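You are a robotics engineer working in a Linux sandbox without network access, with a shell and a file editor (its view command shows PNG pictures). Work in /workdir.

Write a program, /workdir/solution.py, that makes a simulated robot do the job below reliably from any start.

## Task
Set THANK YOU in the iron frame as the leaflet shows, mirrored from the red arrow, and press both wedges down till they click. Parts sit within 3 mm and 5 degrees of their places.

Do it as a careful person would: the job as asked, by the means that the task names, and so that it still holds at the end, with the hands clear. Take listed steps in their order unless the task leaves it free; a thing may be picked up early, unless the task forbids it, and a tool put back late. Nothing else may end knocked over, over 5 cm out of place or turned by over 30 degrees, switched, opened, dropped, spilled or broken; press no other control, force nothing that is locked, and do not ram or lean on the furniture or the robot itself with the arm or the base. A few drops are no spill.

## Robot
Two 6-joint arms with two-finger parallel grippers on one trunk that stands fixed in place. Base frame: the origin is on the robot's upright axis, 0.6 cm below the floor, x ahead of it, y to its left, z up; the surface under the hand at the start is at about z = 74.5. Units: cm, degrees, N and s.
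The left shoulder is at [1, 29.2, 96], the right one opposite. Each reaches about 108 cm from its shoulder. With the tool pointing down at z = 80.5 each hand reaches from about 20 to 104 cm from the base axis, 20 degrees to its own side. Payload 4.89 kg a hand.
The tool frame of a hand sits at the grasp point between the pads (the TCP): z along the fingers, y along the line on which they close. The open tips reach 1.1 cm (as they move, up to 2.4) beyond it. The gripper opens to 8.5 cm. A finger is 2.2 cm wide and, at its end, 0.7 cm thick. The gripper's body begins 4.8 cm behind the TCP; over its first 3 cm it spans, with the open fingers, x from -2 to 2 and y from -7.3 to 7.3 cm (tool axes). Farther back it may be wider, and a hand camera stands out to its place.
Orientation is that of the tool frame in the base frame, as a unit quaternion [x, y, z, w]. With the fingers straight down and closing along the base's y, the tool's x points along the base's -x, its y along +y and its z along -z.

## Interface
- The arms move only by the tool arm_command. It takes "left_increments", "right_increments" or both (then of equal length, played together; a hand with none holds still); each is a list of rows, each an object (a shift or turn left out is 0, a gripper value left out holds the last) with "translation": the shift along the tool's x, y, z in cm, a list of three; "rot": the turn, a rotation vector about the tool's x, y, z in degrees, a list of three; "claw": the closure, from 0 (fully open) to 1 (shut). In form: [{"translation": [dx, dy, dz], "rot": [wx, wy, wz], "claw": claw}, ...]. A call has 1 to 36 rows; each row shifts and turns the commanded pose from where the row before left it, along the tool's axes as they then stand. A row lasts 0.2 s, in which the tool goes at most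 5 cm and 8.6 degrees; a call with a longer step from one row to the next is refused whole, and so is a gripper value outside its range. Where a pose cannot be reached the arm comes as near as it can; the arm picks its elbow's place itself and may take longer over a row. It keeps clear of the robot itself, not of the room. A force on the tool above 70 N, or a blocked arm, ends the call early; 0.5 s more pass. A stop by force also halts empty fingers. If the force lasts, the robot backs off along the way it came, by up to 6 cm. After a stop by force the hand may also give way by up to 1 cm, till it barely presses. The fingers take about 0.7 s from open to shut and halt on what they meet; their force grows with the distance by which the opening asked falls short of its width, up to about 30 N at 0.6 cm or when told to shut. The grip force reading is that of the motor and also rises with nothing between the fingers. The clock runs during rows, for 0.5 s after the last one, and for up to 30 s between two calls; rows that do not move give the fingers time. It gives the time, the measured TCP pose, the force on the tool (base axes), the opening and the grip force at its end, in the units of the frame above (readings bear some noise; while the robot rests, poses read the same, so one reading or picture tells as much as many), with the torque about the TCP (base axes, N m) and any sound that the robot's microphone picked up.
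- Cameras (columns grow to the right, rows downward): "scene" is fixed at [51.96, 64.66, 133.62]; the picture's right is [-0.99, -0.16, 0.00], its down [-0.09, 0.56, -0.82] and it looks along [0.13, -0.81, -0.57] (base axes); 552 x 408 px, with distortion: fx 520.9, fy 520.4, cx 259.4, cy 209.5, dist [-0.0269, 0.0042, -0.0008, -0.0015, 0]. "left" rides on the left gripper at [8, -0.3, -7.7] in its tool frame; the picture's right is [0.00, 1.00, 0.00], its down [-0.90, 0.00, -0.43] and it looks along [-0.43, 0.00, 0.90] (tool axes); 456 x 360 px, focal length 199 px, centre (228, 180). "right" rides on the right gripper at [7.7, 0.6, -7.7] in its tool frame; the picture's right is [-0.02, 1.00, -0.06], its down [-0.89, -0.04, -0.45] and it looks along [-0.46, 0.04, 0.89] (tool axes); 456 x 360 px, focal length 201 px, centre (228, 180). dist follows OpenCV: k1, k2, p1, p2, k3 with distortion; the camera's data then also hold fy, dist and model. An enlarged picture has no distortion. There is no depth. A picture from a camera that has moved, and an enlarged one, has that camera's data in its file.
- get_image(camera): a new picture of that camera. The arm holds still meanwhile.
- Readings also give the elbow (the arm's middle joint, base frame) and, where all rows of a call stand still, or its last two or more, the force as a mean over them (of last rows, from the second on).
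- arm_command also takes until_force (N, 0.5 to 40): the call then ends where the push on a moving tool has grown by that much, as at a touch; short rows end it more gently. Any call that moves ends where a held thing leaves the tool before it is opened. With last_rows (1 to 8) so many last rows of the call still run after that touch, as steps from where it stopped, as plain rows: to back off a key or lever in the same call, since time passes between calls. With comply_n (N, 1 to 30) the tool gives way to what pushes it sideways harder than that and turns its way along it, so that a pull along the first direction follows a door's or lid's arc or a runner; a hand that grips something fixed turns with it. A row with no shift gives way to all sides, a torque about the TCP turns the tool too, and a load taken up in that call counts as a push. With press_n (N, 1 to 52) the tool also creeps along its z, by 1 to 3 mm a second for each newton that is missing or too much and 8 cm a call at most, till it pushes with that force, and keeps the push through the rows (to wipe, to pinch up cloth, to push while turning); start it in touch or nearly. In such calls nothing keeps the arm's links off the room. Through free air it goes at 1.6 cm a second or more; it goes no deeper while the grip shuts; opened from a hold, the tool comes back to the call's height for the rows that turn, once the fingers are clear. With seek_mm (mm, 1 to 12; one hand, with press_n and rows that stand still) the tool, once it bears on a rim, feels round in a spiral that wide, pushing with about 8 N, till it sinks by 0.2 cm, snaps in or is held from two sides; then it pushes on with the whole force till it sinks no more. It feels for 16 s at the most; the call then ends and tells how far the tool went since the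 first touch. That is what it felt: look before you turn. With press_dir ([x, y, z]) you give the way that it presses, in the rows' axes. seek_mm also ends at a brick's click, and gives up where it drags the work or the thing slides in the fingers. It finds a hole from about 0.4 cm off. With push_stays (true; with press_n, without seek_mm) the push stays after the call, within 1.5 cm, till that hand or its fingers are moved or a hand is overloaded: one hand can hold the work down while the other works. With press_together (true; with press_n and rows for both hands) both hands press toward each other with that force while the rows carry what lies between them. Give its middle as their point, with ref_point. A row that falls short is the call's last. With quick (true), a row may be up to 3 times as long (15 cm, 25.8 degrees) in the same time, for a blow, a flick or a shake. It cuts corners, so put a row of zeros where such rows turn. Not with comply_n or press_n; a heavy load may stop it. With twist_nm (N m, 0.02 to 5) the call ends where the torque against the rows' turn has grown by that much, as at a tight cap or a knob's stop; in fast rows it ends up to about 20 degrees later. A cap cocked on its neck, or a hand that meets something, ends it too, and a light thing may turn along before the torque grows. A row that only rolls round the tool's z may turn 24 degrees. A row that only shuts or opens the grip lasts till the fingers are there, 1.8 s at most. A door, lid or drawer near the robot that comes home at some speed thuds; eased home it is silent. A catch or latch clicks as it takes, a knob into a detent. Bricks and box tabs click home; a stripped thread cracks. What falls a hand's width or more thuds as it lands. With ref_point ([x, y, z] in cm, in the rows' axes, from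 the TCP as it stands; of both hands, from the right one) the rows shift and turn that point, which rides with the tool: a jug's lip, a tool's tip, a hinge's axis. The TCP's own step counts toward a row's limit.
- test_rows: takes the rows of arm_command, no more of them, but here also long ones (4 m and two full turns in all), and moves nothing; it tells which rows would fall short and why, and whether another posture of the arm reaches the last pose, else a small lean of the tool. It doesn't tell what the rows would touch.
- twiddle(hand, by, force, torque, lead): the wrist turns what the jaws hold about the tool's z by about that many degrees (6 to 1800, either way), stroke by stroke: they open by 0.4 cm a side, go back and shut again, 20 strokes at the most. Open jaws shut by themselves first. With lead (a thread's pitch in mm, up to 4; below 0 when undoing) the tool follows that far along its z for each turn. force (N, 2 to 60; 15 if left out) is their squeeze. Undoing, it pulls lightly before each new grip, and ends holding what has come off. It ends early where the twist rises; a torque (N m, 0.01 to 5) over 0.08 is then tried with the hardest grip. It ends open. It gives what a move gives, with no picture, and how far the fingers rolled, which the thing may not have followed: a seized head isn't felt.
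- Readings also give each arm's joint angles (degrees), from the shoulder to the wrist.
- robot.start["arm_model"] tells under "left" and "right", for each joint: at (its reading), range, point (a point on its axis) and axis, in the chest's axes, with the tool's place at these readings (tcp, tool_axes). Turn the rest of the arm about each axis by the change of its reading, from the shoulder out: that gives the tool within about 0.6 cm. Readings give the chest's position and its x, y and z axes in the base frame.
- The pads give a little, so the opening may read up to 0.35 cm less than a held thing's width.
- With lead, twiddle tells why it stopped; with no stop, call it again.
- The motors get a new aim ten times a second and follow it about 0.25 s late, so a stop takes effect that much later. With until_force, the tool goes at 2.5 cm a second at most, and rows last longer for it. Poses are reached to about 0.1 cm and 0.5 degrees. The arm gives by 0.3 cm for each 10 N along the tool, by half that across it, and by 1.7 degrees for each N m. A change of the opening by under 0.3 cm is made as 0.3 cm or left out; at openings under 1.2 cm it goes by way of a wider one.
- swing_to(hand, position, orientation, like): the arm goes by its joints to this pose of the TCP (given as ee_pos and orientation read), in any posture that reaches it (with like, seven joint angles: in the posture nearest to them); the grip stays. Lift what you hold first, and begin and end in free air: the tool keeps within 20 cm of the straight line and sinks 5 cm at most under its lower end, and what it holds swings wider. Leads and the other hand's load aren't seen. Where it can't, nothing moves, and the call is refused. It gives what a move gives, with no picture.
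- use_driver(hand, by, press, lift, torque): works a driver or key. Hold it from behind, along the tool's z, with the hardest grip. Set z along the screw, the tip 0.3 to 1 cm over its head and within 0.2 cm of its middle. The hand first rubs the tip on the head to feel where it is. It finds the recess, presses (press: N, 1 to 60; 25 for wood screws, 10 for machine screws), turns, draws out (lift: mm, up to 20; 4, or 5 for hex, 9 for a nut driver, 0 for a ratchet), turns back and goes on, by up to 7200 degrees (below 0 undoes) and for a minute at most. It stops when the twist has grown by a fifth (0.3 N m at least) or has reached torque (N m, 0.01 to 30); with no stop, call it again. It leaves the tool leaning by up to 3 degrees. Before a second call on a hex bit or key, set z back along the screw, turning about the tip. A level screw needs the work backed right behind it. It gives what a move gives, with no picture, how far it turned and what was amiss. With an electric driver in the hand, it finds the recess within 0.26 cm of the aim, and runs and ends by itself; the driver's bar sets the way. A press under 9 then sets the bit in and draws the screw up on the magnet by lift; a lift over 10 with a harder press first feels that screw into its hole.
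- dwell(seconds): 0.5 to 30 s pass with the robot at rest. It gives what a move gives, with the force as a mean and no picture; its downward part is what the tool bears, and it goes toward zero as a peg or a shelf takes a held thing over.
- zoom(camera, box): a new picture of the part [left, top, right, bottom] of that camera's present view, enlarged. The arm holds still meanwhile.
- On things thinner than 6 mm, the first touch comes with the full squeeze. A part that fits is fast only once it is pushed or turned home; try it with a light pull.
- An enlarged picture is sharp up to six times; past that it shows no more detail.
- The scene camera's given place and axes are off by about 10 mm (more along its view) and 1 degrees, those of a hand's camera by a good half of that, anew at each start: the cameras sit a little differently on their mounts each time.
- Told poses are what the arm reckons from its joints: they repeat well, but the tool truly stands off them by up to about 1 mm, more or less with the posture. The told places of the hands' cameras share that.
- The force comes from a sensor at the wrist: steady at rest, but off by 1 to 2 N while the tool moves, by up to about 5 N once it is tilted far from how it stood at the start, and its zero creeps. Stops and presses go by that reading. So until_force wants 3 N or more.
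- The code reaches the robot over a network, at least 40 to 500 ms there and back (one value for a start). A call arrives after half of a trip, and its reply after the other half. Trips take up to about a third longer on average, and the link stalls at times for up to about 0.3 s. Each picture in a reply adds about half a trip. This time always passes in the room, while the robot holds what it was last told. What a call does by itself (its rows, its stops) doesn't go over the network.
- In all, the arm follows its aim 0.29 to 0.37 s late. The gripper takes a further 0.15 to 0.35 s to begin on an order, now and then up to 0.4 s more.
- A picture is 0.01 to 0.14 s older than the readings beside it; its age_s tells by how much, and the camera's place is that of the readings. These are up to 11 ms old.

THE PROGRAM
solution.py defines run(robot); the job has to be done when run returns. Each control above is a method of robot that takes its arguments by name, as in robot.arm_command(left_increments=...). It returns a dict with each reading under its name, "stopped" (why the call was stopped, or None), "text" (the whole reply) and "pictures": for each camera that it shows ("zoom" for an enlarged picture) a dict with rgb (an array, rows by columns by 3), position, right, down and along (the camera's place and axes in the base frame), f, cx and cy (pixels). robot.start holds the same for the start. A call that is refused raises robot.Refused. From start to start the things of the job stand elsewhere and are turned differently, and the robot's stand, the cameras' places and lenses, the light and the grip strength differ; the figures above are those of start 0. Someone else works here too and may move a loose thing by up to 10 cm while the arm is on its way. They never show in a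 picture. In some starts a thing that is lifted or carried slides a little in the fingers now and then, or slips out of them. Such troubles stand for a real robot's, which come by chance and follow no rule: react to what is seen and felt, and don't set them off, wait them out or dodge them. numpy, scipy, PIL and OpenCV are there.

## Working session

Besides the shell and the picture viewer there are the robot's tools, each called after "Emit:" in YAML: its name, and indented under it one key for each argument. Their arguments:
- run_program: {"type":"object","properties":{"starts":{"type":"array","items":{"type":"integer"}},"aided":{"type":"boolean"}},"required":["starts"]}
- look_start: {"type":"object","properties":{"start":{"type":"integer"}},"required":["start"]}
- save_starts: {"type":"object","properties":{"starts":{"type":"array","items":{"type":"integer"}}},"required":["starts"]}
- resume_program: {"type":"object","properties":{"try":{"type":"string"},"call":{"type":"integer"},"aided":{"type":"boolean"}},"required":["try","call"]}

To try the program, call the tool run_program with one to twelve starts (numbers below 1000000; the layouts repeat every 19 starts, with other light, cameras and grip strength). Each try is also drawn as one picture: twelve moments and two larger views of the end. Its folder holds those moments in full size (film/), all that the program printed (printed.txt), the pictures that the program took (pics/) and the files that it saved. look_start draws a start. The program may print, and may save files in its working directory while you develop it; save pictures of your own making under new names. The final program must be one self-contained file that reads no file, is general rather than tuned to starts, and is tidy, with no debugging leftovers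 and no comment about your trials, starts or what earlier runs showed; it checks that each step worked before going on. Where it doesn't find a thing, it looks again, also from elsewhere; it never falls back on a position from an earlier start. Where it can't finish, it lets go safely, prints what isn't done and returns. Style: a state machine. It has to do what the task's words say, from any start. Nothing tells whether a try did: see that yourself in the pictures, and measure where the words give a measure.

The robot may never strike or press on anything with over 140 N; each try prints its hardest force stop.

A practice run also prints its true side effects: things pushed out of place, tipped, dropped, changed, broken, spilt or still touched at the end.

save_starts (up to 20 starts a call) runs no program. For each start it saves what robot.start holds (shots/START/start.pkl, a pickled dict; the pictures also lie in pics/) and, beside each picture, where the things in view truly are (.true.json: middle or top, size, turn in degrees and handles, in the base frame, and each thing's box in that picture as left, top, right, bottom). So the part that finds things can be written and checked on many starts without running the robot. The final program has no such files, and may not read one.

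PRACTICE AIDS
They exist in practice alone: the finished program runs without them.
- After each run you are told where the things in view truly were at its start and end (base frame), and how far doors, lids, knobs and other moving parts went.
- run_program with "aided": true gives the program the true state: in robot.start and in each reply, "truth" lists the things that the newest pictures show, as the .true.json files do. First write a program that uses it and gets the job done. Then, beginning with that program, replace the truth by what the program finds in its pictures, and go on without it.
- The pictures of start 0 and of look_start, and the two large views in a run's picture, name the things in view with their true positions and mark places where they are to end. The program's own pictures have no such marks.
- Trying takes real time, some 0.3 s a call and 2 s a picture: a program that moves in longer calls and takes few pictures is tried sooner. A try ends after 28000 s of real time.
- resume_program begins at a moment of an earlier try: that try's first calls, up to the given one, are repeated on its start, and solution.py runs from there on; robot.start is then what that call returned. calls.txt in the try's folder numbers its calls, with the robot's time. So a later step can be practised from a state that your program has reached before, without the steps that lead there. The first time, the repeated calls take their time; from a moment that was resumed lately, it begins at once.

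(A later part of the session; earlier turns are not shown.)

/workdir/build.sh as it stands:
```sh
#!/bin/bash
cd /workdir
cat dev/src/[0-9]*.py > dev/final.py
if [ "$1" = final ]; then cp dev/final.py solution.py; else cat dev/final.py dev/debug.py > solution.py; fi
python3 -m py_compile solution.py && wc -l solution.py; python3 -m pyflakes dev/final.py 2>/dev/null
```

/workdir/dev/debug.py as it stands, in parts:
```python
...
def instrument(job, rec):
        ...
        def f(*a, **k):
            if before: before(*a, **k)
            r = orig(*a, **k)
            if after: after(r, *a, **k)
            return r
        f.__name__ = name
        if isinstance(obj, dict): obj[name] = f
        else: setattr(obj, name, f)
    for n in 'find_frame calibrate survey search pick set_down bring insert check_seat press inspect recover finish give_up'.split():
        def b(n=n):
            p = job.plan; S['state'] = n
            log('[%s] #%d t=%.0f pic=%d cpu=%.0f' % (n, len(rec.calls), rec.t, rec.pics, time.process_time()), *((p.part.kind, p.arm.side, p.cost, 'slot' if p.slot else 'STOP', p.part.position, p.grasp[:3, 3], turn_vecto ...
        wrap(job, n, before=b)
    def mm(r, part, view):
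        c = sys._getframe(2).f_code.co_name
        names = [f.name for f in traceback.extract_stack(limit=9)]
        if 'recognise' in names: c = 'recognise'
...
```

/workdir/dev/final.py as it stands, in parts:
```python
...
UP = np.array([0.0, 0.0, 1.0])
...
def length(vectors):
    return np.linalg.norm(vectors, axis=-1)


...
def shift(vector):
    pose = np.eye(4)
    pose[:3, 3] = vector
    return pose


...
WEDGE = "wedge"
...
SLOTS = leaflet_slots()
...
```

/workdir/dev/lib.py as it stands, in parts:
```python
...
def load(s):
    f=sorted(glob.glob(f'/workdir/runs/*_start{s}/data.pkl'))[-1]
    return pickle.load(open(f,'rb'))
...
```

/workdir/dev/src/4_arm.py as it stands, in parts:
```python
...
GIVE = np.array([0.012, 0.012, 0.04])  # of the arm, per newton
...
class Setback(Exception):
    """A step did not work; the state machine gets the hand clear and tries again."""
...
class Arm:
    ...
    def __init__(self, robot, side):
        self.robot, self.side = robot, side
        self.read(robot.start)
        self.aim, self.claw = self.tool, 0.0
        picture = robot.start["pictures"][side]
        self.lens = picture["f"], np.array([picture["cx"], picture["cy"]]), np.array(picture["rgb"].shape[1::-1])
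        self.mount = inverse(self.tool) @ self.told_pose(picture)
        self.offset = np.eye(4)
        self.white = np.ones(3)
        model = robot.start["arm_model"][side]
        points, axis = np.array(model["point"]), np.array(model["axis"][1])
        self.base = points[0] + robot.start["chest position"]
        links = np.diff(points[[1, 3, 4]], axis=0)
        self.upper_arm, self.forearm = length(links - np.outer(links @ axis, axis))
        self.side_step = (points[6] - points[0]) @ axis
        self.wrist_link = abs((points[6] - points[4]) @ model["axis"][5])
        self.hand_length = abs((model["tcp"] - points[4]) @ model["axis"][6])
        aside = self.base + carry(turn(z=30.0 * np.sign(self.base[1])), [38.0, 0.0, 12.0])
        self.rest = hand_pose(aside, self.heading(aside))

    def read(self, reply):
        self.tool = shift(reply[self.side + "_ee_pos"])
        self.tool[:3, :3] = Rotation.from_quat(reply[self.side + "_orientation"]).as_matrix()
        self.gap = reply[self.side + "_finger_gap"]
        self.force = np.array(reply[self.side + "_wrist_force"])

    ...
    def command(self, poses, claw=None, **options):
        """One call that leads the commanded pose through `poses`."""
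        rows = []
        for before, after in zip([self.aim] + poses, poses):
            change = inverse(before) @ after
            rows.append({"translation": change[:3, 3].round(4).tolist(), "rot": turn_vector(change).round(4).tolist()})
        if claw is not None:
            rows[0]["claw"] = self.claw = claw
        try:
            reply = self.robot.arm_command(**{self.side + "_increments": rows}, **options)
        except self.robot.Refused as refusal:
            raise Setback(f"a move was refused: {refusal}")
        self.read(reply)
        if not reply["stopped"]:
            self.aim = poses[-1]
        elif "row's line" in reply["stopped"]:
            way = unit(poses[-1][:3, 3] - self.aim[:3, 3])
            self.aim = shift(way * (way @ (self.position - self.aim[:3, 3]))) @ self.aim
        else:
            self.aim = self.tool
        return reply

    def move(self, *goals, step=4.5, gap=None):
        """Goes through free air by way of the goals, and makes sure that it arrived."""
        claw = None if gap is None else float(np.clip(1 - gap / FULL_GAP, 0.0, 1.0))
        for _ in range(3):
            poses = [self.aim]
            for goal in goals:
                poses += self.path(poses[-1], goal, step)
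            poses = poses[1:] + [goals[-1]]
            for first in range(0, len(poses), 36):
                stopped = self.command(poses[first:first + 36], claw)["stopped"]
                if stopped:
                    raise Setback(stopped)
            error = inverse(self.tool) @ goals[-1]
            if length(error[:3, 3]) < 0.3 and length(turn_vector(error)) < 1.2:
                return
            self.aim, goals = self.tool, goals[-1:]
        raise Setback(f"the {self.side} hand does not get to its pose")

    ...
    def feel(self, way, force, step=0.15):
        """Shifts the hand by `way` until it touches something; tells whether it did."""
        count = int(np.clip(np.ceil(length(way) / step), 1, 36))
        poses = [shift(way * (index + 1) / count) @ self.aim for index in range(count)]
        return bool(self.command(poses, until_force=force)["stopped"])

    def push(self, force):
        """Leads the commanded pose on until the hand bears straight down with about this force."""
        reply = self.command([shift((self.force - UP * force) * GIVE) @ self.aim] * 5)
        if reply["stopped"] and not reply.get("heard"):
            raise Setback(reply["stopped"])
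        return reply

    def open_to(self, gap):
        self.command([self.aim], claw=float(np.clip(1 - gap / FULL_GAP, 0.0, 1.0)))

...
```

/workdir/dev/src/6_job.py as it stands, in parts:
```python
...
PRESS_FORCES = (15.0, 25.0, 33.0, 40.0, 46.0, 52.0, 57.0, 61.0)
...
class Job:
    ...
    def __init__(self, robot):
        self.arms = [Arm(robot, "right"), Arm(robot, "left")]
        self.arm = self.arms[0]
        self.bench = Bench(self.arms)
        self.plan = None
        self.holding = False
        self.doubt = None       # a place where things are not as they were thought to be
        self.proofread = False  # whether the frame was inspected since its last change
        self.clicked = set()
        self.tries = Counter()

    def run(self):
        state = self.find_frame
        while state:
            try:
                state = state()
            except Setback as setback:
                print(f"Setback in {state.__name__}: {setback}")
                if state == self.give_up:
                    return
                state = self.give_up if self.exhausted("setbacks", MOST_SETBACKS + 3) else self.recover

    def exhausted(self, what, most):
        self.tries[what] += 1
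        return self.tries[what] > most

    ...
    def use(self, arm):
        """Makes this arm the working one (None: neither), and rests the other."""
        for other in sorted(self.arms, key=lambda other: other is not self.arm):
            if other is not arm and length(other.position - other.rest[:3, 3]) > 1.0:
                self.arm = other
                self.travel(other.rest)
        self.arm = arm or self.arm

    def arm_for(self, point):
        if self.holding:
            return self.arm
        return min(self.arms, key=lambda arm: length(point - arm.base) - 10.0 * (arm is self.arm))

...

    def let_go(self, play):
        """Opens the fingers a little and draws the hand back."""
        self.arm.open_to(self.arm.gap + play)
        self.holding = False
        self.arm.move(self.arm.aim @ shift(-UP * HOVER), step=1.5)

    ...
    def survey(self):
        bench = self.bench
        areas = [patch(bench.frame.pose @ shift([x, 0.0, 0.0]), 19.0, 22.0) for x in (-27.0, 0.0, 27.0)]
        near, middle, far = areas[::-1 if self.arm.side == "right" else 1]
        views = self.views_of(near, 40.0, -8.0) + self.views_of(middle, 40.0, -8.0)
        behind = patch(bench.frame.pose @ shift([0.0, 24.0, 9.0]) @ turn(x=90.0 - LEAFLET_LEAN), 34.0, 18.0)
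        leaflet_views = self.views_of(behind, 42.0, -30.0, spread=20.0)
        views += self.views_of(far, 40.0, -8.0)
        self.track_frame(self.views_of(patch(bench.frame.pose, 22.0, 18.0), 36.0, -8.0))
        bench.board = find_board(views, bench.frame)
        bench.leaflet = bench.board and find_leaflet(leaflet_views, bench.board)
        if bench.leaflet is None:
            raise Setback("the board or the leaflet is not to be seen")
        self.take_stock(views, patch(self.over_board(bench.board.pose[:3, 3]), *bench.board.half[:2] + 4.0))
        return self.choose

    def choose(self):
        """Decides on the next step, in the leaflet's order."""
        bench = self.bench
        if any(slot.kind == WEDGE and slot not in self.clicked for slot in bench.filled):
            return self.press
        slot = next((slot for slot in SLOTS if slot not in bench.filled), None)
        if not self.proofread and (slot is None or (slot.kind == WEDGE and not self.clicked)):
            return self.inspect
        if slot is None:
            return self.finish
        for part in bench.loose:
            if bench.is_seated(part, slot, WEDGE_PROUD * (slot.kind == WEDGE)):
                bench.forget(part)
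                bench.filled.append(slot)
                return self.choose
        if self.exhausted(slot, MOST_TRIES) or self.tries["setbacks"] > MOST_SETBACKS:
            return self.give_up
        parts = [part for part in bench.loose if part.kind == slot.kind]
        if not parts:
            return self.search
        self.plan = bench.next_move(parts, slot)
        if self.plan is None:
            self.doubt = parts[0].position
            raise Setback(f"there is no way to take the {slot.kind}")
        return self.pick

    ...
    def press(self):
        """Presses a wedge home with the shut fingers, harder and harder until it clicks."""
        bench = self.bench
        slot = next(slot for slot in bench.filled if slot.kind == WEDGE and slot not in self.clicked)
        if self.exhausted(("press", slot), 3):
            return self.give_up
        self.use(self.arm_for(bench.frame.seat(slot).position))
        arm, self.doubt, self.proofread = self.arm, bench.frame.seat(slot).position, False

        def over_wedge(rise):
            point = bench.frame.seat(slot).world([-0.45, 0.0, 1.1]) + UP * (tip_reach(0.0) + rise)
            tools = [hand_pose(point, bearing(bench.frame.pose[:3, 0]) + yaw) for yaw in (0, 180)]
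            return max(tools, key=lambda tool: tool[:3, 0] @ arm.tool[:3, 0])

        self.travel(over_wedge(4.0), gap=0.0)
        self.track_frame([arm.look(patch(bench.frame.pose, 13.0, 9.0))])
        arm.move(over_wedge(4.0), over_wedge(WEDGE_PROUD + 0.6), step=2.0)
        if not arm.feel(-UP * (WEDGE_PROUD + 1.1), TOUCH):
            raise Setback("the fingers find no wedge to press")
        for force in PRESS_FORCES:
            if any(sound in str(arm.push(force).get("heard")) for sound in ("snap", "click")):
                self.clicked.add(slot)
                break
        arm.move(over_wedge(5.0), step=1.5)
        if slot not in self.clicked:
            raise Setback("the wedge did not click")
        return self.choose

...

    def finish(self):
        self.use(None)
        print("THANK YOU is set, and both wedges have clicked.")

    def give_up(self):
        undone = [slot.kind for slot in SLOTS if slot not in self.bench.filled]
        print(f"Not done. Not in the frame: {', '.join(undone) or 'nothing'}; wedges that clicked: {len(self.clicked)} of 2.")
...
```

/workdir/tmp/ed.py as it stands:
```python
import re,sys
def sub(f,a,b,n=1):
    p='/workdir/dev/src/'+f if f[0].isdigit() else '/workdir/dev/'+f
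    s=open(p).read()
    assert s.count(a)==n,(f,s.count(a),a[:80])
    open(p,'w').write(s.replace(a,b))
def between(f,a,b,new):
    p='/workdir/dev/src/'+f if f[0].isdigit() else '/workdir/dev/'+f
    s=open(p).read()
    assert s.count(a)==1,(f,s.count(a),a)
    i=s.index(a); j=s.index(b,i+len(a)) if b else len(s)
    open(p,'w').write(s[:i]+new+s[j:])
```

Emit:
run_program:
  starts: [7,4,9,12]

```text
start 7: the program ran to its end; ended at 931 s after 457 calls; force stops 0; side effects: none; picture: runs/013_start7/film.png
truly, at the start (base frame, cm): letter t block middle [73.9, -33.2, 75.1], turned 73.0 degrees; letter h block middle [79.4, 3.8, 75.9], turned 12.0 degrees; letter a block middle [80.2, 33.9, 75.9], turned -17.0 degrees; letter n block middle [52.9, 15.8, 75.5], turned -164.0 degrees; letter k block middle [85.1, -19.3, 75.5], turned 163.0 degrees; letter y block middle [72.2, 29.2, 75.9], turned 130.0 degrees; letter o block middle [60.5, -26.3, 75.9], turned 2.0 degrees; letter u block middle [77.3, 39.0, 75.5], turned -70.0 degrees; sprig block middle [65.1, 28.4, 75.9], turned -175.0 degrees; brass wedge middle [80.8, -3.6, 75.7], turned 141.0 degrees; brass wedge middle [74.4, -26.6, 75.7], turned 172.0 degrees; letter e block middle [69.5, -11.4, 75.8], turned -92.0 degrees; iron type frame middle [69.4, 3.9, 75.5], turned -90.0 degrees; green project board middle [68.9, 3.9, 74.2], turned -90.0 degrees; letter l block middle [77.0, 19.3, 75.8], turned -85.0 degrees
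truly, at the end (base frame, cm): letter t block middle [72.5, -3.6, 76.4], turned -90.0 degrees; letter h block middle [72.6, -0.9, 76.4], turned -90.0 degrees; letter a block middle [72.6, 2.3, 76.4], turned -90.0 degrees; letter n block middle [72.6, 5.7, 76.4], turned 90.0 degrees; letter k block middle [72.6, 8.9, 76.4], turned -90.0 degrees; letter y block middle [66.7, -3.5, 76.4], turned -90.0 degrees; letter o block middle [66.8, -0.3, 76.4], turned 90.0 degrees; letter u block middle [66.7, 3.1, 76.4], turned -90.0 degrees; sprig block middle [66.8, 7.5, 76.4], turned -90.0 degrees; brass wedge middle [66.7, 11.5, 76.3], turned 89.0 degrees; brass wedge middle [72.6, 11.5, 76.3], turned 89.0 degrees
Setback in press: the wedge did not click
Setback in press: the wedge did not click
Setback in press: the wedge did not click
Not done. Not in the frame: nothing; wedges that clicked: 1 of 2.

start 4: the program ran to its end; ended at 969 s after 503 calls; force stops 0; side effects: none; picture: runs/013_start4/film.png
truly, at the start (base frame, cm): letter t block middle [61.3, -29.5, 75.6], turned 116.0 degrees; letter h block middle [76.4, 35.4, 75.6], turned 178.0 degrees; letter a block middle [75.5, -31.0, 75.6], turned 136.0 degrees; letter n block middle [54.7, 5.3, 75.6], turned -97.0 degrees; letter k block middle [81.0, -2.0, 75.2], turned -35.0 degrees; letter y block middle [81.9, 14.6, 75.2], turned -101.0 degrees; letter o block middle [61.1, -20.2, 75.6], turned 45.0 degrees; letter u block middle [50.2, 14.5, 74.8], turned 129.0 degrees; sprig block middle [58.9, 30.7, 75.6], turned 161.0 degrees; brass wedge middle [52.5, -2.9, 75.5], turned 1.0 degrees; brass wedge middle [80.8, -8.9, 74.6], turned -8.0 degrees; iron type frame middle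 [66.2, 4.9, 75.2], turned -93.0 degrees; green project board middle [65.8, 4.9, 74.1], turned -93.0 degrees; letter l block middle [74.7, 20.8, 75.6], turned -88.0 degrees; letter e block middle [65.3, -11.4, 75.6], turned -95.0 degrees
truly, at the end (base frame, cm): letter t block middle [68.6, -2.1, 76.1], turned -93.0 degrees; letter h block middle [68.8, 0.4, 76.1], turned 87.0 degrees; letter a block middle [68.9, 3.3, 76.1], turned -93.0 degrees; letter n block middle [69.2, 6.4, 76.1], turned -94.0 degrees; letter k block middle [69.3, 9.3, 76.1], turned -93.0 degrees; letter y block middle [63.3, -1.7, 76.1], turned -94.0 degrees; letter o block middle [63.5, 1.2, 76.1], turned -94.0 degrees; letter u block middle [63.7, 4.2, 76.1], turned -93.0 degrees; sprig block middle [64.0, 8.2, 76.1], turned -93.0 degrees; brass wedge middle [69.5, 11.5, 76.0], turned -94.0 degrees; brass wedge middle [64.2, 11.8, 76.0], turned -93.0 degrees
Setback in press: the wedge did not click
Setback in press: the wedge did not click
Setback in press: the wedge did not click
Not done. Not in the frame: nothing; wedges that clicked: 1 of 2.

start 9: the program ran to its end; ended at 878 s after 403 calls; force stops 0; side effects: none; picture: runs/013_start9/film.png
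truly, at the start (base frame, cm): letter t block middle [54.4, -12.2, 76.0], turned 178.0 degrees; letter h block middle [51.0, -18.8, 76.0], turned 146.0 degrees; letter a block middle [53.2, 36.3, 76.0], turned 38.0 degrees; letter n block middle [45.6, 11.0, 75.6], turned 162.0 degrees; letter k block middle [72.4, 17.0, 76.0], turned 168.0 degrees; letter y block middle [45.4, 31.3, 75.6], turned -169.0 degrees; letter o block middle [69.7, -19.0, 76.0], turned -27.0 degrees; letter u block middle [76.2, -10.3, 76.0], turned -86.0 degrees; sprig block middle [56.2, 46.2, 75.7], turned -17.0 degrees; brass wedge middle [63.9, -12.0, 75.9], turned -129.0 degrees; brass wedge middle [76.7, -17.2, 75.9], turned 63.0 degrees; letter e block middle [63.0, -5.7, 76.0], turned -90.0 degrees; letter l block middle [69.3, 26.4, 76.0], turned -83.0 degrees; iron type frame middle [62.4, 10.2, 75.6], turned -88.0 degrees; green project board middle [61.9, 10.2, 74.5], turned -88.0 degrees; greeting leaflet middle [88.9, 15.4, 87.4], turned -86.0 degrees
truly, at the end (base frame, cm): letter t block middle [65.4, 3.6, 76.4], turned -88.0 degrees; letter h block middle [65.3, 6.1, 76.4], turned 92.0 degrees; letter a block middle [65.2, 9.0, 76.4], turned -88.0 degrees; letter n block middle [65.1, 12.0, 76.4], turned 92.0 degrees; letter k block middle [65.0, 14.9, 76.4], turned -88.0 degrees; letter y block middle [60.1, 3.6, 76.4], turned -88.0 degrees; letter o block middle [60.0, 6.5, 76.4], turned -88.0 degrees; letter u block middle [60.0, 9.6, 76.4], turned -88.0 degrees; sprig block middle [59.8, 13.5, 76.4], turned -88.0 degrees; brass wedge middle [64.9, 17.2, 76.3], turned -88.0 degrees
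Setback in press: the wedge did not click
Setback in press: the wedge did not click
Setback in press: the wedge did not click
Not done. Not in the frame: wedge; wedges that clicked: 0 of 2.

start 12: the program ran to its end; ended at 864 s after 413 calls; force stops 0; side effects: none; picture: runs/013_start12/film.png
truly, at the start (base frame, cm): letter t block middle [58.3, 3.8, 75.7], turned -16.0 degrees; letter h block middle [75.7, -1.5, 75.7], turned 4.0 degrees; letter a block middle [81.4, 6.8, 75.7], turned 63.0 degrees; letter n block middle [53.2, -49.1, 75.7], turned -156.0 degrees; letter k block middle [57.9, -5.1, 75.7], turned -157.0 degrees; letter y block middle [52.9, -42.3, 75.7], turned -135.0 degrees; letter o block middle [70.3, -58.9, 75.0], turned -179.0 degrees; letter u block middle [82.8, -16.4, 75.6], turned 136.0 degrees; sprig block middle [50.3, -20.0, 75.6], turned -74.0 degrees; brass wedge middle [79.9, -33.8, 74.7], turned -3.0 degrees; brass wedge middle [78.8, -26.6, 75.6], turned 9.0 degrees; letter l block middle [78.1, -6.7, 75.9], turned -99.0 degrees; letter e block middle [62.9, -35.0, 75.9], turned -106.0 degrees; iron type frame middle [66.7, -19.9, 75.4], turned -104.0 degrees; green project board middle [66.3, -19.8, 74.2], turned -104.0 degrees
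truly, at the end (base frame, cm): letter t block middle [67.7, -27.0, 76.2], turned -104.0 degrees; letter h block middle [68.2, -24.6, 76.2], turned -104.0 degrees; letter a block middle [69.0, -21.8, 76.2], turned -105.0 degrees; letter n block middle [69.7, -18.8, 76.2], turned 76.0 degrees; letter k block middle [70.5, -16.0, 76.2], turned -104.0 degrees; letter y block middle [62.5, -25.6, 76.2], turned -104.0 degrees; letter o block middle [63.3, -22.8, 76.2], turned 76.0 degrees; letter u block middle [64.0, -19.9, 76.2], turned -104.0 degrees; sprig block middle [65.0, -16.1, 76.2], turned -105.0 degrees; brass wedge middle [65.9, -12.6, 76.1], turned -104.0 degrees; brass wedge middle [71.0, -13.9, 76.1], turned -105.0 degrees
Setback in bring: stopped in row 5 (right hand): the held thing left the tool; the commanded pose is now the measured one
THANK YOU is set, and both wedges have clicked.
```

```bash
cd /workdir; for s in 7 4 9 12; do echo == $s; awk '/^\[pick.*wedge/{f=1} /^\[inspect/{f=0} /^\[recover/{f=0} f' runs/013_start$s/log.txt | grep -v "mismatch\|frame q\|way 1.60\|\[bring\|\[check" | cut -c1-130 ; done; grep heard runs/013*/log.txt | cut -c1-100
```

```text
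== 7
[pick] #306 t=641 pic=103 cpu=49 wedge right 3.919 slot [ 74.4  -26.73  75.66] [-0.45  0.    2.16] [0. 0. 0.]
    feel False way 2.73 went 2.77 F [ 0.8 -0.3 -0.4] 
    grasp change [ 0.13 -0.   -0.1 ] [ 0.    0.01 -0.25] gap 3.57/3.57
[insert] #316 t=664 pic=106 cpu=49
    settle 1 [ 0.06 -0.01  0.05] [-0.18 -0.11 -0.04]
    feel True way 1.52 went 0.85 F [ 1.1 -0.5 -0.8] [-0.15  0.04  1.06]
    grasp change [-0. -0.  0.] [ 0.   -0.   -0.14] gap 3.57/3.57
[insert] #325 t=678 pic=109 cpu=49
    settle 5 [ 0.05  0.07 -0.03] [ 0.14 -0.27 -0.08]
    feel False way 0.15 went 0.16 F [ 2.1 -0.6 -2. ] [0.03 0.06 0.4 ]
    seated wedge True [ 0.04 -0.05  0.02] [-0.   0.  -1.4]
[press] #338 t=698 pic=111 cpu=49
    feel True way 1.70 went 1.00 F [ 0.7 -0.6  0.3] 
      #348 {'heard': 'snap'}
[pick] #349 t=725 pic=112 cpu=50 wedge left 3.912 slot [80.79 -3.71 75.71] [-0.45  0.    2.16] [  -0.   -0. -180.]
    feel False way 2.61 went 2.64 F [-0.2 -0.7 -0.6] 
    grasp change [ 0.13 -0.01 -0.07] [-0.    0.03  0.02] gap 3.57/3.57
[insert] #358 t=740 pic=115 cpu=50
    settle 1 [-0.04 -0.01  0.06] [ 0.07 -0.3   0.  ]
    feel True way 1.55 went 1.08 F [ 0.3 -1.8 -1.5] [-0.1   0.02  0.82]
    feel False way 0.13 went 0.03 F [ 0.2 -1.3 -1.2] [-0.09  0.02  0.79]
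    feel True way 0.44 went 0.36 F [-0.1 -2.6 -0.5] [0.06 0.   0.46]
    seated wedge True [-0.03 -0.    0.02] [-0.    0.   -0.79]
[press] #368 t=756 pic=117 cpu=50
    feel True way 1.70 went 1.12 F [ 0.2 -1.3  0.4] 
      #376 {'heard': 'snap'}
PRINT Setback in press: the wedge did not click
== 4
[pick] #328 t=637 pic=102 cpu=45 wedge left 3.952 slot [52.48 -2.95 75.5 ] [-0.45  0.    2.19] [0. 0. 0.]
    feel False way 2.80 went 2.76 F [-0.4 -1.3  2.4] 
    grasp change [0.01 0.   0.05] [-0.01  1.6   0.26] gap 3.18/3.22
[insert] #337 t=655 pic=105 cpu=45
    settle 4 [-0. -0. -0.] [-0.   -0.22 -0.27]
    feel False way 1.62 went 1.67 F [-0.2 -1.3  1.1] [-0.11  0.04  0.19]
    feel False way 0.14 went 0.08 F [1.6 1.3 1.7] [-0.04  0.03  0.18]
    seated wedge True [-0.02  0.01  0.01] [-0.   -0.    0.41]
[press] #349 t=672 pic=107 cpu=45
    feel True way 1.70 went 1.31 F [-0.2 -0.8  2.7] 
      #364 {'heard': 'snap'}
[pick] #365 t=700 pic=108 cpu=48 wedge right 22.201 STOP [80.77 -8.93 74.53] [-2.19  0.   -0.  ] [ -0. -90.  -0.]
    feel False way 2.63 went 2.66 F [ 0.1 -0.7  0.4] 
[set_down] #373 t=722 pic=109 cpu=48
    grasp change [ 0.05 -0.02 -0.02] [ 0.    3.13 -0.08] gap 3.18/3.22
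    feel False way 2.20 went 2.24 F [ 0.  -0.4 -1.2] 
    feel False way 1.10 went 0.96 F [-0.5 -0.5  1.2] 
[pick] #380 t=736 pic=110 cpu=50 wedge right 16.723 STOP [55.41  0.25 75.43] [-2.16  0.    1.25] [  90.      0.   -155.88]
    feel False way 2.77 went 2.77 F [-0.1 -1.2  1.5] 
[set_down] #386 t=752 pic=111 cpu=50
    grasp change [-0.    0.    0.14] [ 0.   -1.7  -0.07] gap 3.18/3.22
    feel False way 2.20 went 2.16 F [ 0.1  0.4 -1.1] 
    feel True way 1.10 went 0.98 F [0.3 0.4 1.2] 
[pick] #393 t=767 pic=112 cpu=50 wedge left 3.859 slot [55.47  1.25 75.53] [-0.45  0.    2.19] [0. 0. 0.]
    feel False way 2.64 went 2.62 F [-0.5 -1.5  1.6] 
    grasp change [ 0.06  0.03 -0.08] [-0.    0.02  0.11] gap 3.18/3.22
[insert] #406 t=794 pic=115 cpu=50
    settle 1 [-0.01  0.01 -0.01] [-0.2   0.29  0.04]
    feel False way 1.52 went 1.42 F [-0.1 -1.2  0.6] [-0.12  0.04  0.44]
    feel False way 0.15 went 0.15 F [-0.2 -1.3  0.3] [0.02 0.03 0.38]
    seated wedge True [0.01 0.03 0.02] [-0.   -0.    1.16]
[press] #415 t=808 pic=117 cpu=51
    feel True way 1.70 went 1.15 F [-0.3 -1.2  2.7] 
      #429 {'heard': 'snap'}
PRINT Setback in press: the wedge did not click
== 9
[pick] #294 t=648 pic=97 cpu=38 wedge left 4.111 slot [ 63.87 -12.06  75.76] [0.45 0.   2.19] [0. 0. 0.]
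    feel False way 2.44 went 2.36 F [0.6 0.4 0.4] 
    grasp change [ 0.15  0.05 -0.13] [-0.    0.04  0.06] gap 3.19/3.20
[insert] #303 t=666 pic=100 cpu=39
    settle 3 [-0.01  0.01  0.04] [-0.16 -0.25  0.13]
    feel True way 1.48 went 1.18 F [ 0.6 -0.5  0.3] [0.06 0.01 0.63]
    feel False way 0.09 went 0.02 F [ 0.7  0.  -0.1] [ 0.07 -0.    0.64]
    feel False way 0.31 went 0.19 F [ 2.6 -2.1  2.4] [-0.    0.    0.46]
    seated wedge True [-0.04 -0.    0.03] [ 0.   -0.    0.16]
[press] #315 t=687 pic=102 cpu=39
    feel True way 1.70 went 1.29 F [ 0.9 -0.1  1.4] 
PRINT Setback in press: the wedge did not click
== 12
[pick] #319 t=662 pic=109 cpu=46 wedge right 4.142 slot [ 78.69 -26.6   75.66] [-0.45  0.    2.19] [0. 0. 0.]
    feel False way 2.58 went 2.57 F [-0.6 -0.3  0.1] 
    grasp change [ 0.03 -0.01  0.02] [-0.    0.02  0.07] gap 3.20/3.21
[insert] #328 t=683 pic=112 cpu=46
    settle 3 [ 0.08  0.02 -0.03] [-0.14 -0.26  0.05]
    feel False way 1.63 went 1.67 F [-0.5 -0.8  0.5] [-0.15  0.01  0.21]
    feel False way 0.18 went 0.08 F [1.2 1.5 0.2] [-0.09  0.01  0.19]
    seated wedge True [ 0.   -0.01  0.01] [ 0.   0.  -0.4]
[press] #339 t=702 pic=114 cpu=46
    feel True way 1.70 went 1.09 F [-1.1 -0.4  1.1] 
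      #348 {'heard': 'snap'}
[pick] #349 t=722 pic=115 cpu=49 wedge right 22.199 STOP [ 79.77 -33.84  74.79] [-2.19  0.    0.45] [ -0. -90.  -0.]
    feel False way 2.56 went 2.50 F [-1.1 -0.3  0. ] 
[set_down] #355 t=738 pic=116 cpu=49
    grasp change [-0.03  0.01  0.02] [-0.    2.94  0.13] gap 3.20/3.21
    feel False way 2.20 went 2.18 F [-0.4 -0.1 -0.6] 
    feel True way 1.10 went 0.94 F [-0.9 -0.2 -0.2] 
[pick] #362 t=755 pic=117 cpu=50 wedge right 16.178 STOP [ 55.24 -19.02  75.6 ] [-2.16  0.    1.25] [  90.      0.   -155.88]
    feel False way 2.50 went 2.52 F [-0.8  0.4  1.2] 
[set_down] #368 t=773 pic=118 cpu=51
    grasp change [-0.14  0.04  0.26] [ 0.   -2.01 -0.06] gap 3.20/3.21
    feel False way 2.20 went 2.15 F [-3.   0.4 -0.4] 
    feel True way 1.10 went 0.99 F [-2.6  0.2  0.8] 
[pick] #375 t=790 pic=119 cpu=51 wedge right 3.737 slot [ 55.24 -19.02  75.69] [-0.45  0.    2.19] [  -0.   -0. -180.]
    feel False way 2.62 went 2.63 F [-0.9 -0.1  0.4] 
    grasp change [ 0.11 -0.06 -0.04] [ 0.    0.04 -0.01] gap 3.20/3.21
[insert] #385 t=808 pic=122 cpu=51
    settle 1 [-0.03  0.02  0.04] [0.19 0.06 0.03]
    feel True way 1.50 went 1.23 F [-1.3 -0.9 -0.9] [-0.02  0.03  0.6 ]
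    feel False way 0.05 went 0.01 F [-0.8 -0.6 -0.6] [-0.02  0.04  0.61]
    feel False way 0.29 went 0.19 F [-2.  -2.4  1.7] [0.06 0.04 0.43]
    seated wedge True [-0.05 -0.01  0.01] [ 0.   -0.    0.33]
[press] #395 t=825 pic=124 cpu=51
    feel True way 1.70 went 1.12 F [-0.4  0.1  1.1] 
      #406 {'heard': 'snap'}
runs/013_start12/log.txt:      #348 {'heard': 'snap'}
runs/013_start12/log.txt:      #406 {'heard': 'snap'}
runs/013_start4/log.txt:      #364 {'heard': 'snap'}
runs/013_start4/log.txt:      #429 {'heard': 'snap'}
runs/013_start7/log.txt:      #348 {'heard': 'snap'}
runs/013_start7/log.txt:      #376 {'heard': 'snap'}
```

```bash
cd /workdir && cat > tmp/calls.py <<'E'
import pickle,sys
st,calls=pickle.load(open(f'/workdir/runs/{sys.argv[1]}/record.pkl','rb'))
for i in range(int(sys.argv[2]),int(sys.argv[3])+1):
    n,k,r=calls[i-1]
    if n!='arm_command': print(i,n); continue
    h='left' if 'left_increments' in k else 'right'; rows=k[h+'_increments']
    print(i,h[0],len(rows),[round(sum(x['translation'][j] for x in rows),2) for j in range(3)],k.get('until_force',''),'t',r['t'],r[h+'_ee_pos'],'F',r[h+'_wrist_force'],r[h+'_ft_torque'],r[h+'_finger_gap'],r.get('heard',''),(r['stopped'] or '')[:18])
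E
python3 tmp/calls.py 013_start7 341 349; echo; python3 tmp/calls.py 013_start7 371 381; echo;  python3 tmp/calls.py 013_start4 355 365; echo; python3 tmp/calls.py 013_start4 418 430; echo; python3 tmp/calls.py 013_start9 318 329; echo; python3 tmp/calls.py 013_start12 342 349; echo;  python3 tmp/calls.py 013_start12 398 407
```

```text
341 zoom
342 l 5 [0.12, 0.0, 2.89]  t 710.5 [72.12, 11.87, 80.9] F [0.3, -0.1, -0.1] [0.02, 0.04, 0.01] 0.0  
343 l 12 [0.0, 0.0, 1.7] 4.0 t 713.4 [72.15, 11.87, 79.9] F [0.7, -0.6, 0.3] [0.08, 0.09, 0.0] 0.0  stopped in row 11 
344 l 5 [0.01, -0.01, 0.59]  t 715.3 [72.2, 11.86, 79.89] F [-1.2, 0.6, 11.6] [0.03, 0.18, -0.02] 0.0  
345 l 5 [-0.01, 0.01, 0.14]  t 717.2 [72.18, 11.86, 79.88] F [0.1, -0.2, 13.9] [0.07, 0.12, -0.01] 0.0  
346 l 5 [0.0, -0.0, 0.44]  t 719.0 [72.22, 11.85, 79.86] F [-2.5, 1.4, 23.8] [0.03, 0.22, -0.02] 0.0  
347 l 5 [-0.02, 0.03, 0.05]  t 720.9 [72.23, 11.85, 79.86] F [-2.7, 1.0, 23.7] [0.08, 0.17, -0.01] 0.0  
348 l 5 [-0.01, 0.03, 0.37]  t 722.7 [72.17, 11.86, 79.78] F [-5.4, 2.2, 30.4] [0.1, 0.29, -0.01] 0.0 snap 
349 l 7 [0.03, -0.07, -6.48]  t 725.0 [72.11, 11.87, 84.79] F [0.0, -1.0, -0.6] [0.15, 0.01, -0.02] 0.0  

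371 l 5 [-0.04, -0.01, 2.81]  t 760.2 [66.33, 11.84, 81.02] F [0.1, -0.2, -0.2] [0.03, 0.01, 0.0] 0.0  
372 l 12 [0.0, 0.0, 1.7] 4.0 t 762.9 [66.36, 11.85, 79.9] F [0.2, -1.3, 0.4] [0.19, 0.02, 0.0] 0.0  stopped in row 10 
373 l 5 [0.02, -0.0, 0.58]  t 764.8 [66.4, 11.83, 79.88] F [-2.5, -0.6, 12.3] [0.22, 0.05, 0.0] 0.0  
374 l 5 [0.01, 0.03, 0.11]  t 766.7 [66.4, 11.85, 79.88] F [-2.4, -1.6, 14.4] [0.2, 0.07, 0.0] 0.0  
375 l 5 [0.02, 0.03, 0.42]  t 768.6 [66.39, 11.84, 79.86] F [-2.4, -0.5, 22.6] [0.2, 0.07, 0.0] 0.0  
376 l 5 [0.01, 0.03, 0.1]  t 770.4 [66.36, 11.8, 79.77] F [-2.9, 0.3, 23.8] [0.24, 0.19, -0.01] 0.0 snap 
377 l 5 [-0.0, 0.03, 0.37]  t 772.3 [66.36, 11.8, 79.77] F [-3.1, 0.6, 30.0] [0.23, 0.21, -0.02] 0.0  
378 l 5 [-0.01, 0.04, 0.12]  t 774.2 [66.37, 11.8, 79.77] F [-4.3, 1.0, 34.0] [0.25, 0.23, -0.03] 0.0  
379 l 5 [-0.01, 0.05, 0.24]  t 776.0 [66.37, 11.79, 79.77] F [-3.0, 2.3, 38.1] [0.28, 0.23, -0.03] 0.0  
380 l 5 [-0.03, 0.04, 0.08]  t 777.9 [66.37, 11.79, 79.76] F [-2.1, 0.5, 39.9] [0.22, 0.16, -0.03] 0.0  
381 l 5 [-0.01, 0.03, 0.24]  t 779.8 [66.37, 11.79, 79.76] F [-3.1, 0.7, 44.1] [0.26, 0.2, -0.03] 0.0  

355 l 5 [0.0, -0.03, 0.12]  t 682.5 [69.45, 11.92, 79.54] F [-3.5, 0.7, 14.7] [0.12, 0.01, 0.01] 0.0  
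356 l 5 [0.01, -0.04, 0.41]  t 684.2 [69.44, 11.92, 79.53] F [-3.0, 0.7, 22.5] [0.12, 0.02, 0.02] 0.0  
357 l 5 [0.01, -0.04, 0.1]  t 686.0 [69.44, 11.92, 79.53] F [-3.0, 0.9, 25.0] [0.12, 0.06, 0.02] 0.0  
358 l 5 [0.01, -0.04, 0.32]  t 687.8 [69.46, 11.92, 79.52] F [-4.7, 1.0, 30.7] [0.18, 0.1, 0.01] 0.0  
359 l 5 [0.01, -0.06, 0.09]  t 689.5 [69.43, 11.92, 79.52] F [-1.8, 0.4, 32.7] [0.17, 0.06, 0.02] 0.0  
360 l 5 [0.0, -0.02, 0.29]  t 691.2 [69.43, 11.91, 79.51] F [-3.0, 1.4, 38.8] [0.11, 0.03, 0.02] 0.0  
361 l 5 [0.01, -0.04, 0.05]  t 693.0 [69.43, 11.91, 79.51] F [-2.8, 1.0, 38.5] [0.15, 0.05, 0.01] 0.0  
362 l 5 [0.01, -0.03, 0.3]  t 694.8 [69.43, 11.93, 79.51] F [-2.1, 0.3, 44.4] [0.03, 0.08, 0.02] 0.0  
363 l 5 [0.0, -0.03, 0.06]  t 696.5 [69.42, 11.91, 79.51] F [-1.3, 0.7, 46.6] [0.13, 0.04, 0.02] 0.0  
364 l 5 [0.01, -0.02, 0.22]  t 698.3 [69.4, 11.92, 79.42] F [-4.1, 0.8, 49.5] [0.14, 0.1, 0.01] 0.0 snap 
365 l 7 [-0.06, 0.34, -7.37]  t 700.5 [69.37, 11.92, 84.45] F [0.0, -0.6, 1.3] [0.09, 0.01, -0.01] 0.0  

418 l 5 [0.01, -0.01, 2.8]  t 812.2 [64.22, 12.28, 80.71] F [-0.2, -2.1, 1.6] [0.29, -0.01, 0.02] 0.0  
419 l 12 [0.0, 0.0, 1.7] 4.0 t 815.1 [64.22, 12.28, 79.56] F [-0.3, -1.2, 2.7] [0.16, 0.01, 0.02] 0.0  stopped in row 12 
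420 l 5 [-0.01, -0.0, 0.49]  t 816.9 [64.24, 12.28, 79.55] F [-2.6, 0.1, 12.6] [0.17, 0.05, 0.01] 0.0  
421 l 5 [-0.0, -0.03, 0.1]  t 818.7 [64.23, 12.27, 79.54] F [-1.9, 1.3, 15.1] [0.2, 0.07, 0.01] 0.0  
422 l 5 [0.01, -0.02, 0.4]  t 820.4 [64.22, 12.28, 79.53] F [-2.0, 0.8, 23.1] [0.14, 0.04, 0.01] 0.0  
423 l 5 [0.01, -0.02, 0.08]  t 822.2 [64.22, 12.27, 79.53] F [-2.0, 0.3, 23.8] [0.19, 0.02, 0.01] 0.0  
424 l 5 [0.0, -0.02, 0.37]  t 823.9 [64.24, 12.28, 79.52] F [-3.6, 1.6, 32.2] [0.12, 0.12, 0.01] 0.0  
425 l 5 [0.02, -0.04, 0.03]  t 825.7 [64.25, 12.27, 79.52] F [-3.7, 1.2, 32.1] [0.15, 0.07, 0.0] 0.0  
426 l 5 [0.01, -0.05, 0.32]  t 827.4 [64.23, 12.27, 79.52] F [-2.4, 1.4, 38.2] [0.09, 0.05, 0.01] 0.0  
427 l 5 [0.01, -0.03, 0.07]  t 829.2 [64.23, 12.27, 79.51] F [-2.4, 1.2, 40.8] [0.15, 0.11, 0.01] 0.0  
428 l 5 [0.01, -0.03, 0.21]  t 830.9 [64.22, 12.3, 79.49] F [-2.4, 0.6, 44.8] [0.03, 0.07, 0.01] 0.0  
429 l 5 [0.01, -0.03, 0.05]  t 832.7 [64.19, 12.29, 79.4] F [-3.8, 0.4, 45.8] [0.13, 0.05, -0.01] 0.0 snap 
430 l 5 [0.0, -0.05, 0.25]  t 834.4 [64.19, 12.29, 79.4] F [-3.5, 0.4, 49.2] [0.12, 0.11, -0.02] 0.0  

318 l 5 [-0.07, 0.01, 2.83]  t 692.2 [64.65, 17.71, 81.02] F [0.9, 0.4, 0.4] [-0.04, 0.11, 0.03] 0.0  
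319 l 12 [0.0, 0.0, 1.7] 4.0 t 695.5 [64.66, 17.7, 79.73] F [0.9, -0.1, 1.4] [0.03, 0.11, 0.03] 0.0 snap stopped in row 12 
320 l 5 [0.0, -0.01, 0.54]  t 697.6 [64.66, 17.7, 79.72] F [-2.2, 1.2, 11.8] [-0.01, 0.19, 0.02] 0.0  
321 l 5 [-0.02, 0.03, 0.13]  t 699.7 [64.67, 17.7, 79.72] F [-3.4, 1.6, 16.3] [-0.02, 0.22, 0.01] 0.0  
322 l 5 [-0.02, 0.04, 0.35]  t 701.7 [64.66, 17.7, 79.72] F [-1.3, 1.9, 22.6] [-0.03, 0.18, 0.0] 0.0  
323 l 5 [-0.02, 0.01, 0.1]  t 703.7 [64.67, 17.7, 79.71] F [-3.3, 0.5, 25.1] [-0.08, 0.24, 0.01] 0.0  
324 l 5 [-0.01, 0.04, 0.32]  t 705.8 [64.68, 17.69, 79.71] F [-3.4, 2.8, 31.6] [-0.06, 0.23, 0.0] 0.0  
325 l 5 [-0.04, 0.04, 0.06]  t 707.8 [64.68, 17.7, 79.71] F [-1.4, 0.9, 33.3] [-0.07, 0.21, 0.0] 0.0  
326 l 5 [-0.01, 0.02, 0.27]  t 709.9 [64.68, 17.69, 79.71] F [-3.3, 1.7, 40.1] [-0.12, 0.23, 0.0] 0.0  
327 l 5 [-0.02, 0.04, -0.0]  t 711.9 [64.68, 17.7, 79.71] F [-1.2, -0.7, 39.5] [-0.09, 0.17, 0.0] 0.0  
328 l 5 [0.01, 0.01, 0.26]  t 714.0 [64.69, 17.7, 79.7] F [-2.1, -0.2, 44.0] [-0.12, 0.23, 0.0] 0.0  
329 l 5 [0.0, 0.03, 0.08]  t 716.1 [64.69, 17.7, 79.7] F [-2.7, -0.1, 46.3] [-0.11, 0.24, -0.01] 0.0  

342 r 5 [0.03, 0.01, 2.75]  t 706.2 [71.15, -13.38, 80.76] F [-0.4, -0.5, 0.2] [0.08, -0.05, 0.02] 0.0  
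343 r 12 [0.0, 0.0, 1.7] 4.0 t 709.3 [71.22, -13.35, 79.67] F [-1.1, -0.4, 1.1] [0.07, -0.15, 0.02] 0.0  stopped in row 11 
344 r 5 [-0.01, -0.01, 0.56]  t 711.3 [71.27, -13.35, 79.63] F [-2.2, -0.9, 12.7] [-0.03, -0.03, 0.02] 0.0  
345 r 5 [-0.02, -0.02, 0.09]  t 713.2 [71.26, -13.36, 79.63] F [-1.3, -0.6, 12.3] [0.03, -0.01, 0.02] 0.0  
346 r 5 [-0.01, -0.01, 0.51]  t 715.2 [71.29, -13.37, 79.62] F [-3.8, -1.4, 23.2] [-0.13, 0.1, 0.01] 0.0  
347 r 5 [-0.03, -0.04, 0.07]  t 717.2 [71.27, -13.38, 79.62] F [-2.4, -0.3, 24.2] [-0.1, 0.01, 0.01] 0.0  
348 r 5 [-0.01, -0.03, 0.35]  t 719.2 [71.2, -13.39, 79.54] F [-4.1, -1.0, 30.7] [-0.07, 0.02, 0.0] 0.0 snap 
349 r 7 [0.07, 0.11, -6.52]  t 721.5 [71.21, -13.36, 84.59] F [-0.8, -0.3, -0.4] [0.04, -0.11, 0.0] 0.0  

398 r 5 [-0.04, -0.01, 2.81]  t 830.2 [65.97, -12.23, 80.8] F [-0.8, 0.2, 0.1] [-0.02, -0.12, 0.02] 0.0  
399 r 12 [0.0, 0.0, 1.7] 4.0 t 833.3 [65.98, -12.22, 79.68] F [-0.4, 0.1, 1.1] [-0.01, -0.09, 0.01] 0.0  stopped in row 11 
400 r 5 [0.0, 0.0, 0.56]  t 835.2 [66.02, -12.23, 79.66] F [-2.7, -1.1, 13.3] [-0.09, 0.01, 0.0] 0.0  
401 r 5 [0.02, 0.03, 0.07]  t 837.1 [66.01, -12.22, 79.66] F [-0.9, -1.7, 13.1] [-0.16, -0.06, -0.02] 0.0  
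402 r 5 [0.02, 0.01, 0.48]  t 839.2 [66.03, -12.22, 79.64] F [-3.8, -0.9, 23.9] [-0.14, -0.01, 0.0] 0.0  
403 r 5 [0.02, 0.04, 0.04]  t 841.1 [66.03, -12.22, 79.64] F [-3.4, -0.9, 23.9] [-0.13, 0.03, 0.0] 0.0  
404 r 5 [0.02, 0.04, 0.36]  t 843.0 [66.02, -12.21, 79.63] F [-3.8, -2.8, 31.8] [-0.16, 0.01, -0.03] 0.0  
405 r 5 [0.04, 0.04, 0.05]  t 845.0 [66.03, -12.2, 79.63] F [-3.3, -2.4, 31.5] [-0.21, 0.04, -0.03] 0.0  
406 r 5 [0.04, 0.03, 0.34]  t 847.0 [65.94, -12.2, 79.52] F [-3.7, 0.0, 37.6] [-0.2, 0.08, 0.01] 0.0 snap 
407 r 7 [-0.17, -0.18, -6.79]  t 849.3 [65.95, -12.22, 84.58] F [-0.6, 0.1, -0.9] [-0.02, -0.09, -0.01] 0.0  
```

```bash
cd /workdir && awk '/^\[inspect/{f=1} f' runs/013_start7/log.txt | grep "^\[\|frame q" | cut -c1-80 | head -40;  python3 tmp/calls.py 013_start7 381 392; for s in 7 4 9 12; do grep -c "^\[insert" runs/013_start$s/log.txt; grep -c "^\[check_seat" runs/013_start$s/log.txt; grep "PRINT" runs/013_start$s/log.txt | head -3; done
```

```text
[inspect] #302 t=632 pic=101 cpu=47
    frame q 0.960 moved [-0.   -0.03  0.01] 0.049 pic 103
[pick] #306 t=641 pic=103 cpu=49 wedge right 3.919 slot [ 74.4  -26.73  75.66] [
[bring] #313 t=660 pic=104 cpu=49
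    frame q 0.718 moved [-0.08  0.06  0.06] -0.138 pic 106
[insert] #316 t=664 pic=106 cpu=49
    frame q 0.871 moved [-0.04 -0.02  0.02] 0.136 pic 107
[bring] #322 t=676 pic=107 cpu=49
    frame q 0.752 moved [ 0.08  0.02 -0.04] -0.090 pic 109
[insert] #325 t=678 pic=109 cpu=49
    frame q 0.910 moved [-0.08 -0.02  0.05] 0.110 pic 110
[check_seat] #337 t=698 pic=110 cpu=49
[press] #338 t=698 pic=111 cpu=49
    frame q 0.810 moved [ 0.12 -0.01 -0.09] -0.093 pic 112
[pick] #349 t=725 pic=112 cpu=50 wedge left 3.912 slot [80.79 -3.71 75.71] [-0.4
[bring] #355 t=737 pic=113 cpu=50
    frame q 0.930 moved [-0.02  0.04 -0.02] -0.003 pic 115
[insert] #358 t=740 pic=115 cpu=50
    frame q 0.896 moved [ 0.03  0.   -0.  ] 0.086 pic 116
[check_seat] #367 t=756 pic=116 cpu=50
[press] #368 t=756 pic=117 cpu=50
    frame q 0.893 moved [-0.04  0.   -0.01] -0.067 pic 118
[recover] #389 t=796 pic=118 cpu=50
    frame q 0.944 moved [0.1  0.03 0.03] -0.046 pic 120
[press] #397 t=811 pic=122 cpu=50
    frame q 0.861 moved [-0.02  0.03 -0.01] -0.012 pic 123
[recover] #418 t=853 pic=123 cpu=50
    frame q 0.934 moved [0.06 0.03 0.04] -0.102 pic 125
[press] #426 t=868 pic=127 cpu=50
    frame q 0.868 moved [-0.03  0.04 -0.06] -0.035 pic 128
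[recover] #447 t=910 pic=128 cpu=51
    frame q 0.929 moved [0.05 0.07 0.04] -0.116 pic 130
[press] #455 t=925 pic=132 cpu=51
[give_up] #455 t=925 pic=132 cpu=51
381 l 5 [-0.01, 0.03, 0.24]  t 779.8 [66.37, 11.79, 79.76] F [-3.1, 0.7, 44.1] [0.26, 0.2, -0.03] 0.0  
382 l 5 [-0.01, 0.04, 0.08]  t 781.7 [66.38, 11.79, 79.76] F [-3.6, 1.2, 46.3] [0.23, 0.23, -0.03] 0.0  
383 l 5 [-0.01, 0.04, 0.23]  t 783.6 [66.37, 11.79, 79.76] F [-1.2, 0.4, 49.8] [0.24, 0.19, -0.03] 0.0  
384 l 5 [-0.0, 0.01, 0.09]  t 785.5 [66.38, 11.78, 79.76] F [-1.8, 0.5, 52.2] [0.26, 0.17, -0.03] 0.0  
385 l 5 [-0.01, 0.02, 0.19]  t 787.4 [66.38, 11.78, 79.76] F [-3.0, 1.2, 56.3] [0.22, 0.2, -0.04] 0.0  
386 l 5 [-0.01, 0.04, 0.03]  t 789.3 [66.39, 11.78, 79.76] F [-2.7, 1.1, 56.1] [0.23, 0.23, -0.04] 0.0  
387 l 5 [-0.01, 0.03, 0.2]  t 791.2 [66.38, 11.78, 79.75] F [-0.3, 0.4, 60.0] [0.24, 0.16, -0.04] 0.0  
388 l 5 [-0.0, 0.0, 0.04]  t 793.1 [66.38, 11.77, 79.75] F [-0.9, 0.5, 61.9] [0.25, 0.14, -0.04] 0.0  
389 l 8 [0.08, -0.46, -7.97]  t 795.5 [66.36, 11.87, 84.75] F [0.2, -0.2, 0.0] [0.03, 0.03, -0.02] 0.0  
390 l 19 [1.36, -4.22, -17.79]  t 800.2 [66.38, 6.82, 102.82] F [0.6, -0.8, -0.9] [0.11, 0.1, -0.01] 8.51  
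391 zoom
392 l 12 [0.51, -4.58, -0.06]  t 803.9 [65.56, 1.96, 102.79] F [0.0, -0.6, 0.2] [0.08, 0.03, 0.01] 8.51  
13
11
PRINT Setback in press: the wedge did not click
PRINT Setback in press: the wedge did not click
PRINT Setback in press: the wedge did not click
12
11
PRINT Setback in press: the wedge did not click
PRINT Setback in press: the wedge did not click
PRINT Setback in press: the wedge did not click
10
10
PRINT Setback in press: the wedge did not click
PRINT Setback in press: the wedge did not click
PRINT Setback in press: the wedge did not click
12
11
PRINT Setback in bring: stopped in row 5 (right hand): the held thing left the tool; the commanded pose is now the measured one
PRINT THANK YOU is set, and both wedges have clicked.
```

```bash
cd /workdir && python3 - <<'E'
exec(open('/workdir/tmp/ed.py').read())
J='6_job.py'
between('4_arm.py','    def push(self','    def open_to(self','''    def push(self, force):
        """Leads the commanded pose on until the hand bears straight down with about this force."""
        if stopped := self.command([shift((self.force - UP * force) * GIVE) @ self.aim] * 6):
            raise Setback(stopped)

''')
sub('4_arm.py','''        """One call that leads the commanded pose through `poses`."""''','''        """One call that leads the commanded pose through `poses`; tells why it stopped early, if it did."""''')
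sub('4_arm.py','''            self.aim = self.tool
        return reply
''','''            self.aim = self.tool
        return reply["stopped"]
''')
sub('4_arm.py','''        self.read(reply)
        if not reply''','''        self.read(reply)
        if any(sound in str(reply.get("heard")) for sound in ("snap", "click")):
            self.clicks.append(self.position)
        if not reply''')
sub('4_arm.py','''                stopped = self.command(poses[first:first + 36], claw)["stopped"]
                if stopped:
''','''                if stopped := self.command(poses[first:first + 36], claw):
''')
sub('4_arm.py','until_force=force)["stopped"])','until_force=force))')
sub('4_arm.py','''        self.aim, self.claw = self.tool, 0.0
''','''        self.aim, self.claw = self.tool, 0.0
        self.clicks = []  # where the hand was whenever a click was heard
''')
sub(J,'self.clicked = set()','self.pressed = set()    # the wedges\' slots that need no more pressing')
sub(J,'''    def let_go(self''','''    def has_clicked(self, slot):
        seat = self.bench.frame.seat(slot).position
        return any(length((place - seat)[:2]) < 2.5 for arm in self.arms for place in arm.clicks)

    def let_go(self''')
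between(J,'''        slot = next(slot for slot in bench.filled if slot.kind == WEDGE''','''        self.use(self.arm_for(bench.frame.seat''','''        slot = next(slot for slot in bench.filled if slot.kind == WEDGE and slot not in self.pressed)
        if self.exhausted(("press", slot), 3):
            self.pressed.add(slot)
            return self.choose
''')
between(J,'''        for force in PRESS_FORCES:''','''        return self.choose''','''        touch = arm.aim
        for force in PRESS_FORCES:
            arm.push(force)
            if self.has_clicked(slot):
                self.pressed.add(slot)
                break
        arm.move(touch, over_wedge(5.0), step=1.0)
        if slot not in self.pressed:
            raise Setback("the wedge did not click")
''')
between(J,'    def finish(self):','''        if self.holding:
            self.arm.feel''','''    def finish(self):
        """Tells what is done, lets go of anything that is still held, and takes the hands away."""
        undone = [f"the {slot.kind} is not in its place" for slot in SLOTS if slot not in self.bench.filled]
        undone += ["a wedge has not clicked" for slot in self.bench.filled if slot.kind == WEDGE and not self.has_clicked(slot)]
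        print("Not done: " + "; ".join(undone) if undone else "THANK YOU is set, and both wedges have clicked.")
''')
s=open('/workdir/dev/src/'+J).read().replace('self.clicked','self.pressed').replace('self.give_up','self.finish'); open('/workdir/dev/src/'+J,'w').write(s)
sub('debug.py',' finish give_up',' finish')
E
./build.sh; cp dev/final.py dev/versions/v014.py; ls runs/013_start12; tail -3 runs/013_start12/calls.txt | cut -c1-200
```

```text
1768 solution.py
calls.txt
cases.pkl
film
film.png
log.txt
pics
printed.txt
record.pkl
solution.py
411 858.3 s zoom
412 862.7 s arm_command
413 864.0 s arm_command
```

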